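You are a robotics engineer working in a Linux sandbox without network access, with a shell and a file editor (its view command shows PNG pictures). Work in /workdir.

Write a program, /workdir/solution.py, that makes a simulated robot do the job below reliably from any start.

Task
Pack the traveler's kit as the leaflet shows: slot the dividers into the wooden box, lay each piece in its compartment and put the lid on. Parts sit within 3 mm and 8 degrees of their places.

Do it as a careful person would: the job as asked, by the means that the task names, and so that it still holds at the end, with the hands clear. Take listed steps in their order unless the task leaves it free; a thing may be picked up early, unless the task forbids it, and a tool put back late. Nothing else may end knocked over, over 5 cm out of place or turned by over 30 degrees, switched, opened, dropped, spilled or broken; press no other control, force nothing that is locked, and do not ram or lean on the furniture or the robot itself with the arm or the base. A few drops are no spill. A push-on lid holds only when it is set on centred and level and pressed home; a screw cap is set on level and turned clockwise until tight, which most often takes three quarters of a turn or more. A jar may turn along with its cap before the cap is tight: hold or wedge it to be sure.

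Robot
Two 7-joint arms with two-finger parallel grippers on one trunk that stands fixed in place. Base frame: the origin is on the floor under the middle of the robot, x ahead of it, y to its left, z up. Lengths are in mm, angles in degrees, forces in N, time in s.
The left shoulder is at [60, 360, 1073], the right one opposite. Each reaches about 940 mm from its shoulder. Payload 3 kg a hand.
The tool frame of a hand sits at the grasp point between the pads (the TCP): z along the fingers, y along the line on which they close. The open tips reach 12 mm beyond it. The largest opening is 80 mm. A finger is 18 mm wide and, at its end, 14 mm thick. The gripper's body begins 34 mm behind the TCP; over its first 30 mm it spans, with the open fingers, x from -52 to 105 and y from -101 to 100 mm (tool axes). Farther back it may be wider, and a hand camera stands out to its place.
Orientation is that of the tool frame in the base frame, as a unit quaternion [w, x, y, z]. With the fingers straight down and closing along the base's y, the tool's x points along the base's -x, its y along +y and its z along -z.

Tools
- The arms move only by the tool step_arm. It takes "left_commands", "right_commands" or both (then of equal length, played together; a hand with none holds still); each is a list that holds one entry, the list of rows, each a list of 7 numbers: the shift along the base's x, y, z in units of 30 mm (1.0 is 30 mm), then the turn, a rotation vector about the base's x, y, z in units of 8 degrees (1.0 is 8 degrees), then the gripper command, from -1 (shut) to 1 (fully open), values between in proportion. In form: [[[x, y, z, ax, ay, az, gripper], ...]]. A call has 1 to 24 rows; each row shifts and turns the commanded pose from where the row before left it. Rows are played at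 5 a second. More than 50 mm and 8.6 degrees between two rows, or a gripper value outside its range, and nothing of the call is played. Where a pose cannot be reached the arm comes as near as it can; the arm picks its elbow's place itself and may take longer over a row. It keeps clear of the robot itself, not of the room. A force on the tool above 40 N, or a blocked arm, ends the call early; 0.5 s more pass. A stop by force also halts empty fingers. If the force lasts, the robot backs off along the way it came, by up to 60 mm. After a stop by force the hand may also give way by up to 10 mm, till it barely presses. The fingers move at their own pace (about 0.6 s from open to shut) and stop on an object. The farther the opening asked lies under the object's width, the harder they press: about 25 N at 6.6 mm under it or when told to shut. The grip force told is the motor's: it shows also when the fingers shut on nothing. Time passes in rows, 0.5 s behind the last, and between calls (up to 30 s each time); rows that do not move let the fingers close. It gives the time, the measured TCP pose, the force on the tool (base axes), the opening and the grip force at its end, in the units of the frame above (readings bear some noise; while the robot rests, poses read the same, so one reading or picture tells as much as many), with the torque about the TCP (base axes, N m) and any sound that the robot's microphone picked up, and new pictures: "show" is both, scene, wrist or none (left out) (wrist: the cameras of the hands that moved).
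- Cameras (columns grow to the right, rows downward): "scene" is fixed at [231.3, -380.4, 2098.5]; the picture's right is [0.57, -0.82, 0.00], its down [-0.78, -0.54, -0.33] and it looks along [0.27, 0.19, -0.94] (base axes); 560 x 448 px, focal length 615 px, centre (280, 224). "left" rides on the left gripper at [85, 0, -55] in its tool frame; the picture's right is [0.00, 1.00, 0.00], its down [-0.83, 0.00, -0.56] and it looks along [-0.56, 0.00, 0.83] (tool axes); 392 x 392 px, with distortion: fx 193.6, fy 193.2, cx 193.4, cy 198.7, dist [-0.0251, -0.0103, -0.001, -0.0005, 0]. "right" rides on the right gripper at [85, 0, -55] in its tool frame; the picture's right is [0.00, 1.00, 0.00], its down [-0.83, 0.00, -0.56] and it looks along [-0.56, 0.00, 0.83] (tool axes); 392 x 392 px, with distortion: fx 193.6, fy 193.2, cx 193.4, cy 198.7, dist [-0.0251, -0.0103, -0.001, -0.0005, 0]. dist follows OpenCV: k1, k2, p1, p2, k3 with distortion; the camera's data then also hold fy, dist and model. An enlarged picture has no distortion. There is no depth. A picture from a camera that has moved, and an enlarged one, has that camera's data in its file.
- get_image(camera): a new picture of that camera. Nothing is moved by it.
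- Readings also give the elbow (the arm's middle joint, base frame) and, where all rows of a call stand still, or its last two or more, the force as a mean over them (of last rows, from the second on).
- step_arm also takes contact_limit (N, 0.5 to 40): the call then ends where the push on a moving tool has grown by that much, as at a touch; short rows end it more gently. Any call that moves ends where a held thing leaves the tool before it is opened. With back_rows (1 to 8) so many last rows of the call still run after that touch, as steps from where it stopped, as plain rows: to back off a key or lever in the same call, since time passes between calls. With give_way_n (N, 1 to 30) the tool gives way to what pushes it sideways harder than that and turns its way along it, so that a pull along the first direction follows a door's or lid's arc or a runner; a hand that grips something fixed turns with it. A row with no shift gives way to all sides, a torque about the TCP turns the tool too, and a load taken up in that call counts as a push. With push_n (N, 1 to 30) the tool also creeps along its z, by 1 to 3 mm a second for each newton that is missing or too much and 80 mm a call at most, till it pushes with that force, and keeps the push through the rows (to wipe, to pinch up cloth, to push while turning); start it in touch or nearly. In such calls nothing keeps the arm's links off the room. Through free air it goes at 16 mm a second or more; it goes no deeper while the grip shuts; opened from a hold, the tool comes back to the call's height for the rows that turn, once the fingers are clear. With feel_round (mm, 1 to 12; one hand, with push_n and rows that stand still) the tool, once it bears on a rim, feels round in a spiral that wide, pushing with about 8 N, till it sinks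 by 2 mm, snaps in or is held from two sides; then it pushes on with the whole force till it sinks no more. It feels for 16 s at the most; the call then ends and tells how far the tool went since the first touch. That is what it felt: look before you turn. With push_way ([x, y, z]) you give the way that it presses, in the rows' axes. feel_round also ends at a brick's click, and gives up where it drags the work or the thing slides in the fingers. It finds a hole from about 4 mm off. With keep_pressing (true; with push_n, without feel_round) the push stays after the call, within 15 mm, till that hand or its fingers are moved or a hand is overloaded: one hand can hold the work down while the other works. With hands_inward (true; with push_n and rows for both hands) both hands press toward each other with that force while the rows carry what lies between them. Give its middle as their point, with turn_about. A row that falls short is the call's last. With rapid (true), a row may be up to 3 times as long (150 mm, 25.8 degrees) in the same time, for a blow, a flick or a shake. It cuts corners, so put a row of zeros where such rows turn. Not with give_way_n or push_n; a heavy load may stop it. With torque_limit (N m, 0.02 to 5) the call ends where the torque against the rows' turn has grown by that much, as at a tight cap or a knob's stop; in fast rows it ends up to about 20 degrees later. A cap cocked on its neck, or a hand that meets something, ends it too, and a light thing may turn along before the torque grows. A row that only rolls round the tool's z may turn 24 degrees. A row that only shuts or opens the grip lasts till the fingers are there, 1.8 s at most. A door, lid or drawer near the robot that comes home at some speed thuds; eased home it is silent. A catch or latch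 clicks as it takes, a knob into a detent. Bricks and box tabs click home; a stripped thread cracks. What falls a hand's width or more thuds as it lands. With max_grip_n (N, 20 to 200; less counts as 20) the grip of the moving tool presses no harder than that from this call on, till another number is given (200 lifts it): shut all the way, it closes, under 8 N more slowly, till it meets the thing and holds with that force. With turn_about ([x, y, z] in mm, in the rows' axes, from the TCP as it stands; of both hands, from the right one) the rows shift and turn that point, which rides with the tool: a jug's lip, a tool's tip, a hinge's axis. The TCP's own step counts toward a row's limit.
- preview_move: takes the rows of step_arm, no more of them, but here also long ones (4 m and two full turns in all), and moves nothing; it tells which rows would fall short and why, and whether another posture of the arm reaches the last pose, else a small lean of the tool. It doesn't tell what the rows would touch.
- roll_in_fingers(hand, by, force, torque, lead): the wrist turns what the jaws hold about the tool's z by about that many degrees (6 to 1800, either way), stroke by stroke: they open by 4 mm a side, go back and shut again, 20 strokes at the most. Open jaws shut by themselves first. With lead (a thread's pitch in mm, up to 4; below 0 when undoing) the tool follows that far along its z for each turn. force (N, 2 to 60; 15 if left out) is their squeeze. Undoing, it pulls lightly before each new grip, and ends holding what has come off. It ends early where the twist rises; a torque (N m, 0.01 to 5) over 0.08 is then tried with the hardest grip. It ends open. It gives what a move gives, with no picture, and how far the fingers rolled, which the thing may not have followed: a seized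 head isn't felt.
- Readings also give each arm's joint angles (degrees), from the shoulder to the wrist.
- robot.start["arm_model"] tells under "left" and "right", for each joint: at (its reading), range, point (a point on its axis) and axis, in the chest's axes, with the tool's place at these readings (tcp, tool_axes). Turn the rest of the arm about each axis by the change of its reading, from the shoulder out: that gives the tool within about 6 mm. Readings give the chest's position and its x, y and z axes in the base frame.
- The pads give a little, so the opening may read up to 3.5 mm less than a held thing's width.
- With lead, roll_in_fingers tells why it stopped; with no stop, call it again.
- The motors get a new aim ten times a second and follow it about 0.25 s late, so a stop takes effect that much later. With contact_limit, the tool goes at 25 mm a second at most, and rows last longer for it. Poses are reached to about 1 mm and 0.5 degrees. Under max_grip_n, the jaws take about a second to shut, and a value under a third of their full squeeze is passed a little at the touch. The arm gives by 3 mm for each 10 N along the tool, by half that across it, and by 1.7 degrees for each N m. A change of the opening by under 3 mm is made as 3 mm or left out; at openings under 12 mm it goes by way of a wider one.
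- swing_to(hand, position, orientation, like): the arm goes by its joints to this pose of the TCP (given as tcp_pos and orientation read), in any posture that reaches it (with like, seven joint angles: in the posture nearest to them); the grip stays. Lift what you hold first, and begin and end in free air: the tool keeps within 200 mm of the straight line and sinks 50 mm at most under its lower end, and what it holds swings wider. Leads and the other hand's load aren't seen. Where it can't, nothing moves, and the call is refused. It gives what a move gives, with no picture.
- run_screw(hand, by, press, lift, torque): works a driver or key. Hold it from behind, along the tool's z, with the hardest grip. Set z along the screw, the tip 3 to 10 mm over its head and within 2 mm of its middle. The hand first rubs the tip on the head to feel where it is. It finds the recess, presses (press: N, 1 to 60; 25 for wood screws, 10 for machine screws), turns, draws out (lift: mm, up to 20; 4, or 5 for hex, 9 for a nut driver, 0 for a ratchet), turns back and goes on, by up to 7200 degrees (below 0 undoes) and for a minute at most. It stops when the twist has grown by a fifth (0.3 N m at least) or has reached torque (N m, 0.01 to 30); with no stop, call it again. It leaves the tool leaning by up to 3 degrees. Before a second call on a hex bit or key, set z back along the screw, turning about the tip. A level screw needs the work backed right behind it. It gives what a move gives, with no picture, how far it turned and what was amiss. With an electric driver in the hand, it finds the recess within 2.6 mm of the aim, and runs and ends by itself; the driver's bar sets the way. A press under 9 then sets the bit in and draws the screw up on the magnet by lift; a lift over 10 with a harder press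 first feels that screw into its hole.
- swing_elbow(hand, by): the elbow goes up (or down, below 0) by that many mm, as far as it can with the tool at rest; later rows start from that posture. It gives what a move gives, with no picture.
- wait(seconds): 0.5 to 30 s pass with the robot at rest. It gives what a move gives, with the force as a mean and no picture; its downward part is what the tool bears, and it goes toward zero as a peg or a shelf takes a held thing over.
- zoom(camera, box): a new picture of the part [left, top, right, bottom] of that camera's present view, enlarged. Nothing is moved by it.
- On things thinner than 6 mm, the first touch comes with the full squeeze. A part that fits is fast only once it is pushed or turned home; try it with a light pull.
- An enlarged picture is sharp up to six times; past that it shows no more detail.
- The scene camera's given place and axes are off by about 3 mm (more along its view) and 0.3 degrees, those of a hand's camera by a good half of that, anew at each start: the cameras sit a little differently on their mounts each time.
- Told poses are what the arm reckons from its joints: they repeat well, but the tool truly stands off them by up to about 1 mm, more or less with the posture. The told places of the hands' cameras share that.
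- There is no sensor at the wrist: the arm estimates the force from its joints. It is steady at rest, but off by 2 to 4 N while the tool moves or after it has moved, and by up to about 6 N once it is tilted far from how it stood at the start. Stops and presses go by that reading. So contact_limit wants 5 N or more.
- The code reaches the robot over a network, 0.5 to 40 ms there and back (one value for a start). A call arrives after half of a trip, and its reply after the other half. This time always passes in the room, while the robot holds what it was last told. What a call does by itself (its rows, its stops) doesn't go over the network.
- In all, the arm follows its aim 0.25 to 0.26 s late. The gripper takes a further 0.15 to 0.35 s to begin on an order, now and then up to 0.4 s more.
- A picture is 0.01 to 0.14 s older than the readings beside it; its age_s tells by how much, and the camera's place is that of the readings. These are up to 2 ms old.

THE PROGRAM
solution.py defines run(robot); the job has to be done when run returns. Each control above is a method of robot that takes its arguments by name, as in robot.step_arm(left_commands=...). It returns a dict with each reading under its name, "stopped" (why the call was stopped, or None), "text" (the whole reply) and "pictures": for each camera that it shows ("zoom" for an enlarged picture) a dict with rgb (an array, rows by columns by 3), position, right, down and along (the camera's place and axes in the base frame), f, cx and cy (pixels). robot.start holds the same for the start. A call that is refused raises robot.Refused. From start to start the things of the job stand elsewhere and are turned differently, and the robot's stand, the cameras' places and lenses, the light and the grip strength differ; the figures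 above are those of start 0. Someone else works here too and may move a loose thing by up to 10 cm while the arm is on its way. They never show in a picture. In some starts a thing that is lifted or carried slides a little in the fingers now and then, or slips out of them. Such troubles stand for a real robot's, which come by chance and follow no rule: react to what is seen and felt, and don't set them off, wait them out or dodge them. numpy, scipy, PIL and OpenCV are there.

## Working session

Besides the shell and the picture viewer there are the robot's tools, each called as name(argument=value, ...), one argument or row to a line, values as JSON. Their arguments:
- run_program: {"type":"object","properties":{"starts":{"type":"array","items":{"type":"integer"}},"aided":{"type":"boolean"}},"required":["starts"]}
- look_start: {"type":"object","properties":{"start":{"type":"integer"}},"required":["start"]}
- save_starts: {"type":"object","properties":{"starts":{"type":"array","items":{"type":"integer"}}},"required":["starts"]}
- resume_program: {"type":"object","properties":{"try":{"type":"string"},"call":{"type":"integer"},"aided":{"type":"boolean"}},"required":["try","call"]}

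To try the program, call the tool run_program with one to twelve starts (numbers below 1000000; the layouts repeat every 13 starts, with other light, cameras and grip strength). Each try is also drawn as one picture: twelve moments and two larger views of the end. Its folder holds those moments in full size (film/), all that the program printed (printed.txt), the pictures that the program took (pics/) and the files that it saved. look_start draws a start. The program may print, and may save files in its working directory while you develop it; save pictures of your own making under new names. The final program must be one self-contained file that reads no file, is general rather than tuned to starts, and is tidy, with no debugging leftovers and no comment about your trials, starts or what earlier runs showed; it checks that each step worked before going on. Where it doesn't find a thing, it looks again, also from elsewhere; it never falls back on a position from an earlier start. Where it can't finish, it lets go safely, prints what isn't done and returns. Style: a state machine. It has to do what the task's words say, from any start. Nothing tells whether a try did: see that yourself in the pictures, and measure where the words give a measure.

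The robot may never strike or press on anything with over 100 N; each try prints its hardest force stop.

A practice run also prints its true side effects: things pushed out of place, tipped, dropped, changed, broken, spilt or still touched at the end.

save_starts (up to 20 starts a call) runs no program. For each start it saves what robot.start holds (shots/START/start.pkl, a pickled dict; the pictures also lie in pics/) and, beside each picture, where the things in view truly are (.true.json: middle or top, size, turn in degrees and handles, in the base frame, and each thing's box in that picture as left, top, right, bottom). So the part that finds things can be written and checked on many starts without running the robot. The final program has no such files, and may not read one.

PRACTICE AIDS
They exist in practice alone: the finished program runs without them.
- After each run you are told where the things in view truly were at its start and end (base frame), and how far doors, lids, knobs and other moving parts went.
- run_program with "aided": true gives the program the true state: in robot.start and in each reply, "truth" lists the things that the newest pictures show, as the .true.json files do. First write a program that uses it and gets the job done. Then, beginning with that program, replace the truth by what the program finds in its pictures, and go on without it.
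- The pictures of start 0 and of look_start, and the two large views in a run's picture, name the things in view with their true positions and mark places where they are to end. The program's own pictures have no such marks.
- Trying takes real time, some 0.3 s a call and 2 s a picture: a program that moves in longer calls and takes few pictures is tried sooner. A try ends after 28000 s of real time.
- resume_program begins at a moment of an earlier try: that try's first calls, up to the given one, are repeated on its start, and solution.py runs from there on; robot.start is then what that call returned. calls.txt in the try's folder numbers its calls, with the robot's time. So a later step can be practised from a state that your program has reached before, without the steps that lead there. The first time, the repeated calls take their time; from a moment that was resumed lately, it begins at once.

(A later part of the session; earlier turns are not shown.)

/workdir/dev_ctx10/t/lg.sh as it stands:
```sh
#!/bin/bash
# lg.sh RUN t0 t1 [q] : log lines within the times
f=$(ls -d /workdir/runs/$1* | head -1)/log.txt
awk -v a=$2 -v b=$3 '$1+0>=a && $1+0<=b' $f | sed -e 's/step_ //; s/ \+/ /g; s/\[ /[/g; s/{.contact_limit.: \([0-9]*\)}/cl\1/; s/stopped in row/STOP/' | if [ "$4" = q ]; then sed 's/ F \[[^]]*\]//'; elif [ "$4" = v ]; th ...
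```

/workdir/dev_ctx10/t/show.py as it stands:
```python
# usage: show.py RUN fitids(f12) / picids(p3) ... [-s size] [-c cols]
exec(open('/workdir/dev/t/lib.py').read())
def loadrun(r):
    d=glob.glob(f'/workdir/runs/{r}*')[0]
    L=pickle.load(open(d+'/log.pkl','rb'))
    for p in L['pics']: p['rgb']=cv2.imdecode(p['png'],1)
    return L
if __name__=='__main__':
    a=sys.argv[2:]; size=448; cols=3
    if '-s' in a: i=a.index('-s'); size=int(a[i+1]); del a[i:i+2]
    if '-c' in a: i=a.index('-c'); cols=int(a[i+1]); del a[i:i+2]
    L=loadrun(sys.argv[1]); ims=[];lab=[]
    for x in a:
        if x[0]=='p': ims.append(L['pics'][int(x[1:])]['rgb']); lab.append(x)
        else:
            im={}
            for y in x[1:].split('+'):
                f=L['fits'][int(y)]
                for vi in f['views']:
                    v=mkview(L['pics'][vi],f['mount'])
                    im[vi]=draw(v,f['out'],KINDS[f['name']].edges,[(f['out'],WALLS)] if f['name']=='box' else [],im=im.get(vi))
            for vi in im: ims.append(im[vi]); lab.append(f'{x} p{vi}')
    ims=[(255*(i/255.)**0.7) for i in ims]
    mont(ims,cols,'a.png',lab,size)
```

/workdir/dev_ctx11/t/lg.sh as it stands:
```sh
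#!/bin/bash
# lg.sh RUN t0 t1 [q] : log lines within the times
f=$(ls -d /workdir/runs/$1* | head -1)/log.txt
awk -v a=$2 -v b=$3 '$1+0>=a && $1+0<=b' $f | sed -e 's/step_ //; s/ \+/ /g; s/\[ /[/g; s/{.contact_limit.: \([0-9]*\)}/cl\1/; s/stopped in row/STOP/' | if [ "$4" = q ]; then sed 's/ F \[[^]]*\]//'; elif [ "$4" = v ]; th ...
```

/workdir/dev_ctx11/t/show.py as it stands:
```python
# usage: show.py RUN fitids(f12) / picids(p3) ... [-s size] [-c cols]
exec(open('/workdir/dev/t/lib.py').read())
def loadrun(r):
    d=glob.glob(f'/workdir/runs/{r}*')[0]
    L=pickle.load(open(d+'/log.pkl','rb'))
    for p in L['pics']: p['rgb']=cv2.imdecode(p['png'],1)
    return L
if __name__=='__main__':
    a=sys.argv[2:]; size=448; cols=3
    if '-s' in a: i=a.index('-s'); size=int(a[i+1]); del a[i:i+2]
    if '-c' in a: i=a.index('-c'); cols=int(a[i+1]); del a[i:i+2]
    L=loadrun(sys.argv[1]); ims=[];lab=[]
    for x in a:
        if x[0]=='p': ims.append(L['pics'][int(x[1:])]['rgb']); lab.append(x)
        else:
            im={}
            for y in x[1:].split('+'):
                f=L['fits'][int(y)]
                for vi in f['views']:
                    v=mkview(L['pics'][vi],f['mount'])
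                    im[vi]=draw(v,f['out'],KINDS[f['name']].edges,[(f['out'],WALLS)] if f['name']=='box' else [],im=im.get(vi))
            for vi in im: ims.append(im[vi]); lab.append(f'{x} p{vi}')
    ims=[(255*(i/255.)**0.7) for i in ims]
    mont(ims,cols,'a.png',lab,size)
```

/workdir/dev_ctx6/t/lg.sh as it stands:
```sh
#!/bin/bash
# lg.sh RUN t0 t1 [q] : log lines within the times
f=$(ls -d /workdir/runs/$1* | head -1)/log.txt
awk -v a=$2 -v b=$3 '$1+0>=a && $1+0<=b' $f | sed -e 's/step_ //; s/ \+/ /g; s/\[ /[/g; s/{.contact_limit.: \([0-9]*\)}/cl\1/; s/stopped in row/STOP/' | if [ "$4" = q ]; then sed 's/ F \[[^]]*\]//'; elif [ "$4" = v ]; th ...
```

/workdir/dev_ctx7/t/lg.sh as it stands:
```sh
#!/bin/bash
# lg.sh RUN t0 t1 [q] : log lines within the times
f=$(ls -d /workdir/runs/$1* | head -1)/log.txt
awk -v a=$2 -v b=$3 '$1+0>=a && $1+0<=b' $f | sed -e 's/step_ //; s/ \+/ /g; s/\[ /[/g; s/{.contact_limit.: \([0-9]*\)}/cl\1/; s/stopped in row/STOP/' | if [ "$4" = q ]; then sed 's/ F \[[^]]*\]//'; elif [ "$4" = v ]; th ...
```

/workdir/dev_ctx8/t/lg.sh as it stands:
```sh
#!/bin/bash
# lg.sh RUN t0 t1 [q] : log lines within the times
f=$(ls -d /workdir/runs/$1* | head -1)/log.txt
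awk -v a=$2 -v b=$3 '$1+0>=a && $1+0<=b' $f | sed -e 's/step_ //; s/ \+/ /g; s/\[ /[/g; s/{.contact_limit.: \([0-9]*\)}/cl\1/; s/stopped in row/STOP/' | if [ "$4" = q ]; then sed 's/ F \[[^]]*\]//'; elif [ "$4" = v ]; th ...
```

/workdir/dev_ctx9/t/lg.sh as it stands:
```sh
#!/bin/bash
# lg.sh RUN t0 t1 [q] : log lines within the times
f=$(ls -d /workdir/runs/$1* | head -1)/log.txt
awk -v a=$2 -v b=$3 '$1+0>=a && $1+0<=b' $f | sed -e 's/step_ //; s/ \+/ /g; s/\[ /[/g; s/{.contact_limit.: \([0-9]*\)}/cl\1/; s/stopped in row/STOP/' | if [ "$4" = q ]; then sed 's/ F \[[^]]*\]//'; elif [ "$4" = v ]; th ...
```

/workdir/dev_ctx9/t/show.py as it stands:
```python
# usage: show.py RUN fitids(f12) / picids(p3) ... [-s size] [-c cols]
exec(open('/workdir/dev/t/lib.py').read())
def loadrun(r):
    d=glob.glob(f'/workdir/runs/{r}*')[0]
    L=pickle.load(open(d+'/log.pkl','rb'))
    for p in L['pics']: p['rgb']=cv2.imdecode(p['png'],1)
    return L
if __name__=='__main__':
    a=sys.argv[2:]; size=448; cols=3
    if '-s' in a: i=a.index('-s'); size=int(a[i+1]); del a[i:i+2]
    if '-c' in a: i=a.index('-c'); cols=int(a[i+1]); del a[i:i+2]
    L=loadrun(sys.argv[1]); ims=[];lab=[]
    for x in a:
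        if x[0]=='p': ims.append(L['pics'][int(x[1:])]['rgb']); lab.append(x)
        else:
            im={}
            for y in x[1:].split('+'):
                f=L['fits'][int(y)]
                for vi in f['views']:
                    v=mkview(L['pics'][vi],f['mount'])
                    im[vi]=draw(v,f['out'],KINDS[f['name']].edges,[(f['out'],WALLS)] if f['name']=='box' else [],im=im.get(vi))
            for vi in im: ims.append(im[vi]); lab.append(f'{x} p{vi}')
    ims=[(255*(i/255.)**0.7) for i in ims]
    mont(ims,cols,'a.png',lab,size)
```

```bash
cd /workdir; W=200 dev/t/lg.sh 053_start193 276 326 | grep -v "sign\|box v"| head -50; grep -h "force\|40 N\|above" runs/053_start191/log.txt | cut -c1-330| head; python3 dev/t/show.py 053_start193 f50 f51 f52 f53 f57 f62 f65 f70 -s 350 -c 4
```

```text
 276.0 #204 r n4 [568.7, -192.4, 774.0] yaw -167.0 lean 0.1 w 38.9 F [-2.0, -0.2, 0.5] 
 276.0 STATE lay bee tin
 277.1 #205 r n3 [568.6, -192.9, 827.4] yaw -167.0 lean 0.1 w 38.9 F [-0.4, 0.6, -0.3] 
 280.4 #206 r n14 [651.0, -207.1, 828.1] yaw 114.7 lean 0.2 w 38.9 F [-1.4, 0.4, 0.2] 
 281.4 #207 swing r n0 [650.5, -206.6, 828.0] yaw 114.7 lean 0.1 w 38.9 F [-0.9, 0.2, 0.8] 
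 284.3 #208 r n12 [725.0, -220.6, 828.0] yaw 43.5 lean 0.1 w 38.9 F [-0.8, -0.6, 0.8] 
 285.4 #209 swing r n0 [724.1, -220.4, 828.1] yaw 43.5 lean 0.1 w 38.9 F [-1.3, 0.6, 0.6] 
 286.4 held53 bee tin v[37] q0.82 [724.8 -219.8 810.1] 88.7/1.7 moved [0.9 -0.9 -0.3] -0.0 err [1.6 1. 0. ] -0.3 tilt 0
 286.4 slip xyz [-1. 0. 0.3] pitch -0.7
 286.4 seal moved False
 287.6 #213 r n3 [724.0, -220.3, 808.4] yaw 43.7 lean 0.2 w 38.9 F [-1.7, 0.8, 0.9] 
 290.4 #214 r n11 [724.2, -219.8, 773.6] yaw 43.7 lean 0.1 w 38.9 F [-1.7, 0.9, 0.5] cl6 
 291.5 #215 r n3 [724.2, -219.8, 773.6] yaw 43.7 lean 0.1 w 41.9 F [-1.6, 1.0, 0.7] 
 292.8 #216 r n4 [724.6, -219.9, 799.3] yaw 43.7 lean 0.2 w 41.9 F [-1.0, -0.1, 0.5] 
 292.8 STATE choose bee tin
 292.8 STATE verify bee tin
 293.6 #217 r n1 [724.4, -220.4, 827.6] yaw 43.7 lean 0.2 w 41.9 F [-1.2, 0.0, 0.4] 
 295.0 #218 r n2 [724.7, -219.7, 879.5] yaw 43.7 lean 0.2 w 79.8 F [-0.3, 0.4, 0.2] 
 296.7 #219 r n6 [767.8, -211.1, 879.7] yaw 11.9 lean 0.1 w 79.8 F [-1.4, -0.2, 0.7] 
 297.7 ident57 bee tin v[41] q0.65 [723.4 -220.4 747.8] 89.4/0.0 moved [5.1 0.2 0. ] 1.0 err [-0.6 -0.4 2.8] 0.4 tilt 0
 297.7 ident58 bee tin v[42] q0.68 [723.6 -220.5 747.8] 89.4/0.0 moved [5.1 0. 0. ] 1.0 err [-0.4 -0.5 2.8] 0.4 tilt 0
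 297.7 ident59 bee tin v[42] q0.65 [723.6 -220.9 747.8] 93.0/0.0 moved [-0.4 -0.9 0. ] 93.0 err [-0.4 -0.9 2.8] 4.0 tilt 0
 297.7 off bee tin [5.1 0. 0. ] 1.0 lean 0.0
 297.7 >> 298 bee [5.1 0. ] 1
 297.7 STATE drag bee tin
 301.5 #225 r n13 [723.4, -218.8, 879.5] yaw 89.5 lean 0.2 w 20.0 F [-1.3, -0.8, 0.9] 
 302.6 #226 r n3 [724.4, -219.3, 784.9] yaw 89.4 lean 0.1 w 20.0 F [-0.9, 0.6, 1.8] 
 304.6 #227 r n10 [724.1, -219.3, 773.6] yaw 89.4 lean 0.1 w 20.0 F [-1.5, -1.0, 1.2] cl5 STOP 7 (right hand): the force on the tool changed by as much as was asked; the commanded pose now lies on the
 305.7 #228 r n6 [724.1, -219.3, 773.6] yaw 89.4 lean 0.1 w 20.0 F [-1.3, -0.9, 1.2] cl5 STOP 3 (right hand): the force on the tool changed by as much as was asked; the commanded pose now lies on the 
 308.0 #229 r n9 [724.7, -222.2, 773.7] yaw 88.5 lean 0.1 w 20.2 F [-1.6, 1.0, 6.1] {'push_n': 8, 'push_way': [0, 0, -1]} 
 309.1 #230 r n3 [723.4, -224.0, 780.8] yaw 88.5 lean 0.2 w 20.0 F [-1.3, 0.0, -1.2] 
 309.1 STATE choose bee tin
 309.1 STATE verify bee tin
 310.0 #231 r n2 [723.2, -224.0, 827.5] yaw 88.5 lean 0.0 w 20.0 F [-1.8, -0.1, 1.5] 
 311.4 #232 r n2 [723.3, -223.8, 880.2] yaw 88.5 lean 0.1 w 79.8 F [-1.9, -0.1, 0.9] 
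 314.6 #233 r n13 [767.6, -215.0, 880.3] yaw 11.4 lean 0.4 w 79.8 F [-2.2, 0.8, 1.7] 
 315.6 ident62 bee tin v[45] q0.96 [723.7 -224. 745.4] 88.5/0.0 moved [-3.9 0.3 0. ] 0.0 err [0.7 -0. 0.4] 0.5 tilt 0
 315.6 off bee tin [-3.9 0.3 0. ] 0.0 lean 0.0
 315.6 >> 316 bee [-3.9 0.3] 0
 315.6 STATE drag bee tin
 317.7 #238 r n6 [723.5, -224.7, 880.1] yaw 43.3 lean 0.0 w 20.5 F [-0.8, -0.2, 1.0] 
 318.8 #239 r n3 [723.6, -224.9, 785.2] yaw 43.1 lean 0.1 w 20.5 F [-0.7, -0.2, 1.1] 
 320.7 #240 r n10 [723.3, -224.4, 773.8] yaw 43.1 lean 0.1 w 20.5 F [-0.9, 0.2, 0.4] cl5 STOP 7 (right hand): the force on the tool changed by as much as was asked; the commanded pose now lies on the 
 321.8 #241 r n6 [723.5, -224.3, 773.7] yaw 43.1 lean 0.1 w 20.5 F [-1.2, 0.5, 0.0] cl5 STOP 3 (right hand): the force on the tool changed by as much as was asked; the commanded pose now lies on the r
 324.1 #242 r n9 [724.7, -222.1, 773.6] yaw 43.1 lean 0.2 w 20.5 F [-0.2, -2.7, 7.8] {'push_n': 8, 'push_way': [0, 0, -1]} 
 325.2 #243 r n3 [723.9, -220.7, 781.8] yaw 43.1 lean 0.1 w 20.5 F [-0.7, -0.7, 0.3] 
 325.2 STATE choose bee tin
 325.2 STATE verify bee tin
 115.3 #73 step_ r n13 [673.5, -103.0, 803.4] yaw -82.1 lean 0.2 w 2.4 F [-0.2, -0.6, 1.8] q [31, 42, -9, 99, 10, 40, 99, -231] {'contact_limit': 12} stopped in row 12 (right hand): the force on the tool changed by as much as was asked; the commanded pose now lies on the row's line, as far along as the tool got 
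 116.5 #74 step_ r n4 [673.0, -103.2, 803.4] yaw -82.1 lean 0.2 w 2.4 F [-0.2, -0.6, 1.7] q [31, 42, -9, 99, 10, 40, 99, -231] {'contact_limit': 12} stopped in row 3 (right hand): the force on the tool changed by as much as was asked; the commanded pose now lies on the row's line, as far along as the tool got 
 131.2 #87 step_ r n13 [742.9, -93.2, 768.5] yaw -82.3 lean 0.3 w 2.4 F [-0.6, -0.1, 2.0] q [28, 57, -9, 76, 10, 48, 98, -226] {'contact_limit': 9} stopped in row 13 (right hand): the force on the tool changed by as much as was asked; the commanded pose now lies on the row's line, as far along as the tool got 
 132.6 #88 step_ r n3 [742.8, -92.9, 768.5] yaw -82.3 lean 0.3 w 2.4 F [-1.0, -0.3, 1.8] q [28, 57, -9, 76, 10, 48, 98, -226] {'contact_limit': 9} stopped in row 3 (right hand): the force on the tool changed by as much as was asked; the commanded pose now lies on the row's line, as far along as the tool got 
 156.7 #108 step_ r n1 [604.8, 178.3, 767.2] yaw 83.0 lean 0.2 w 2.2 F [-0.7, -1.2, 1.7] q [48, 64, -6, 62, 6, 54, -41, -126]  stopped in row 1 (right hand): the force on the tool passed its limit at 40 N (the readings are from after the stop); the commanded pose is now the measured one 
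 168.8 #114 step_ r n13 [782.3, -230.9, 803.4] yaw 7.8 lean 0.2 w 2.2 F [-0.8, -1.2, 1.9] q [16, 53, -8, 78, 8, 50, -2, -286] {'contact_limit': 12} stopped in row 12 (right hand): the force on the tool changed by as much as was asked; the commanded pose now lies on the row's line, as far along as the tool got 
 170.1 #115 step_ r n4 [781.7, -231.4, 803.2] yaw 7.8 lean 0.2 w 2.2 F [-0.3, -1.3, 1.8] q [16, 53, -8, 78, 8, 49, -2, -286] {'contact_limit': 12} stopped in row 4 (right hand): the force on the tool changed by as much as was asked; the commanded pose now lies on the row's line, as far along as the tool got 
 185.6 #129 step_ r n13 [772.8, -161.1, 768.3] yaw 7.8 lean 0.1 w 2.2 F [-0.4, -0.7, 2.0] q [20, 58, -7, 74, 8, 48, 4, -260] {'contact_limit': 9} stopped in row 13 (right hand): the force on the tool changed by as much as was asked; the commanded pose now lies on the row's line, as far along as the tool got 
 187.0 #130 step_ r n3 [772.0, -161.4, 768.0] yaw 7.8 lean 0.1 w 2.2 F [-0.2, -0.6, 1.6] q [20, 58, -7, 74, 7, 48, 4, -260] {'contact_limit': 9} stopped in row 3 (right hand): the force on the tool changed by as much as was asked; the commanded pose now lies on the row's line, as far along as the tool got 
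 218.7 #155 step_ r n13 [781.8, -231.0, 802.9] yaw 8.0 lean 0.2 w 2.4 F [0.2, -0.4, 2.0] q [16, 53, -8, 78, 8, 49, -2, -286] {'contact_limit': 12} stopped in row 12 (right hand): the force on the tool changed by as much as was asked; the commanded pose now lies on the row's line, as far along as the tool got 
```

View /workdir/view/a.png

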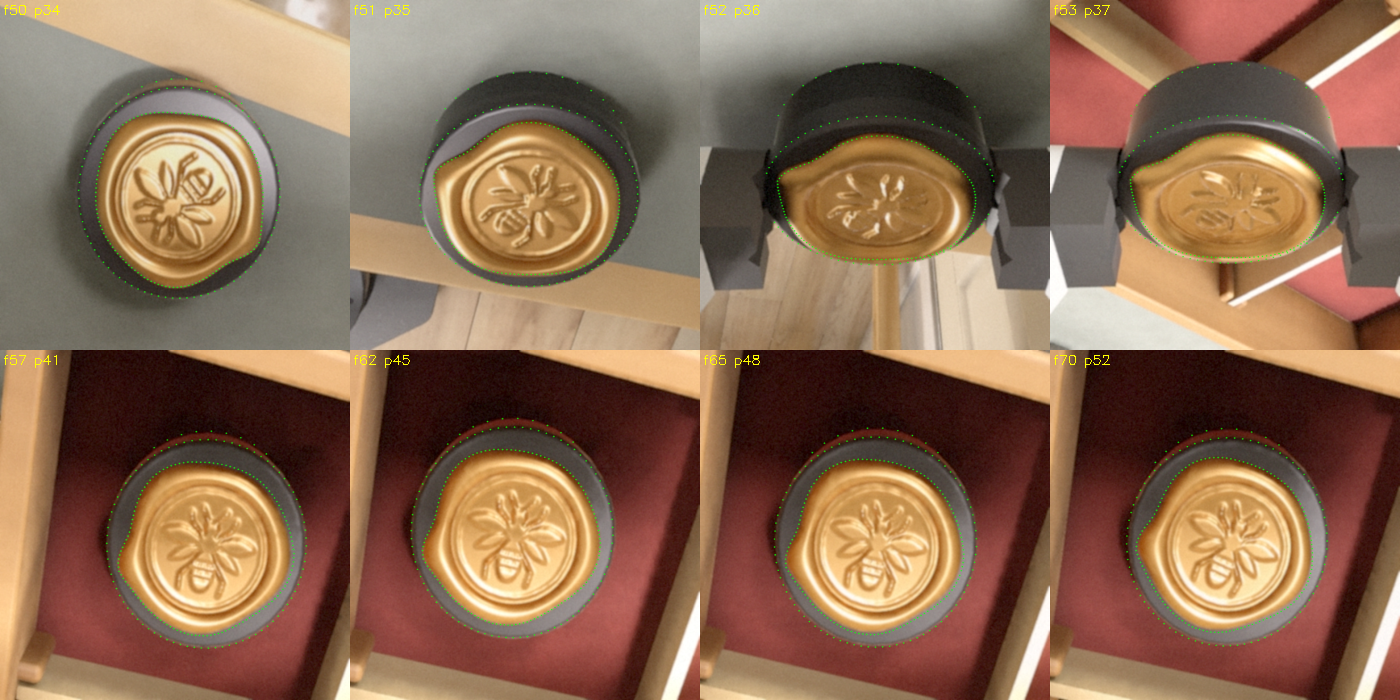

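```bash
cd /workdir && cp -r dev dev_ctx12 && W=170 dev/t/lg.sh 053_start193 280 352 v | head -120
```

```text
 286.4 held53 bee tin v[37] q0.82 [724.8 -219.8 810.1] 88.7/1.7 moved [0.9 -0.9 -0.3] -0.0 err [1.6 1. 0. ] -0.3 tilt 0
 286.4 slip xyz [-1. 0. 0.3] pitch -0.7
 286.4 seal moved False
 286.4 fit54 box v[38] q0.88 [760.8 -141.7 740. ] 88.5/0.0 moved [0. 0.1 0. ] 0.0 err [-0.2 0.3 0. ] 0.5 tilt 0
 292.8 STATE choose bee tin
 292.8 STATE verify bee tin
 297.7 fit55 box v[39] q0.59 [760.2 -145.4 742.8] 88.4/0.0 moved [-3.8 0.5 2.8] -0.1 err [0.2 -3.4 2.8] 0.4 tilt 0
 297.7 fit56 box v[40] q0.56 [760.1 -147. 742.8] 88.4/0.0 moved [-1.6 0.1 0. ] 0.0 err [0.1 -5. 2.8] 0.4 tilt 0
 297.7 ident57 bee tin v[41] q0.65 [723.4 -220.4 747.8] 89.4/0.0 moved [5.1 0.2 0. ] 1.0 err [-0.6 -0.4 2.8] 0.4 tilt 0
 297.7 ident58 bee tin v[42] q0.68 [723.6 -220.5 747.8] 89.4/0.0 moved [5.1 0. 0. ] 1.0 err [-0.4 -0.5 2.8] 0.4 tilt 0
 297.7 ident59 bee tin v[42] q0.65 [723.6 -220.9 747.8] 93.0/0.0 moved [-0.4 -0.9 0. ] 93.0 err [-0.4 -0.9 2.8] 4.0 tilt 0
 297.7 off bee tin [5.1 0. 0. ] 1.0 lean 0.0
 297.7 >> 298 bee [5.1 0. ] 1
 297.7 STATE drag bee tin
 309.1 STATE choose bee tin
 309.1 STATE verify bee tin
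 315.6 fit60 box v[43] q0.88 [760.6 -141.8 740.4] 88.5/0.0 moved [3.7 -0.3 0.4] 0.0 err [0.6 0.2 0.4] 0.5 tilt 0
 315.6 fit61 box v[44] q0.75 [760.8 -141.6 740.4] 88.5/0.0 moved [0.2 -0.1 0. ] 0.0 err [0.8 0.4 0.4] 0.5 tilt 0
 315.6 ident62 bee tin v[45] q0.96 [723.7 -224. 745.4] 88.5/0.0 moved [-3.9 0.3 0. ] 0.0 err [0.7 -0. 0.4] 0.5 tilt 0
 315.6 off bee tin [-3.9 0.3 0. ] 0.0 lean 0.0
 315.6 >> 316 bee [-3.9 0.3] 0
 315.6 STATE drag bee tin
 325.2 STATE choose bee tin
 325.2 STATE verify bee tin
 330.2 fit63 box v[46] q0.58 [760.3 -144.7 742.9] 88.5/0.0 moved [-3. 0.3 2.9] 0.0 err [-0.7 -2.7 2.9] 0.5 tilt 0
 330.2 fit64 box v[47] q0.60 [760.1 -141.1 742.9] 88.5/0.0 moved [3.6 0.3 0. ] 0.0 err [-0.9 0.9 2.9] 0.5 tilt 0
 330.2 ident65 bee tin v[48] q0.57 [724.1 -220.7 747.9] 88.5/0.0 moved [-1. -0.7 0. ] 0.0 err [0.1 0.3 2.9] 0.5 tilt 0
 330.2 ident66 bee tin v[49] q0.64 [724.1 -221.1 747.9] 94.5/0.0 moved [-1.4 -0.7 0. ] 6.0 err [0.1 -0.1 2.9] 6.5 tilt 0
 330.2 ident67 bee tin v[49] q0.65 [724.1 -221.1 747.9] 94.0/0.0 moved [0.1 -1.1 0. ] 94.0 err [0.1 -0.1 2.9] 6.0 tilt 0
 330.2 off bee tin [-1.4 -0.7 0. ] 5.5 lean 0.0
 330.2 >> 330 bee [-1.4 -0.7] 6
 330.2 STATE drag bee tin
 343.9 STATE choose bee tin
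 343.9 STATE verify bee tin
 351.1 fit68 box v[50] q0.58 [760.4 -145. 742.9] 88.5/0.0 moved [-0.3 -0.1 2.9] 0.0 err [-0.6 -3. 2.9] 0.5 tilt 0
 351.1 fit69 box v[51] q0.60 [760.3 -141.3 742.9] 88.5/0.0 moved [3.8 0.2 0. ] -0.0 err [-0.7 0.7 2.9] 0.5 tilt 0
 351.1 ident70 bee tin v[52] q0.53 [724.8 -219.8 747.9] 77.5/0.0 moved [0. -1.1 0. ] -11.0 err [-0.2 -0.8 2.9] 0.5 tilt 0
 351.1 ident71 bee tin v[53] q0.62 [724.9 -220. 747.9] 77.5/0.0 moved [-0.2 -1.2 0. ] -11.0 err [-0.1 -1. 2.9] 0.5 tilt 0
 351.1 ident72 bee tin v[53] q0.66 [724.4 -219.7 747.9] -53.0/0.0 moved [0.4 0.3 0. ] -53.0 err [-0.6 -0.7 2.9] -130.0 tilt 0
 351.1 off bee tin [0.1 -0.7 0. ] -141.5 lean 0.0
 351.1 >> 351 bee [0.1 -0.7] -141
 351.1 STATE drag bee tin
```

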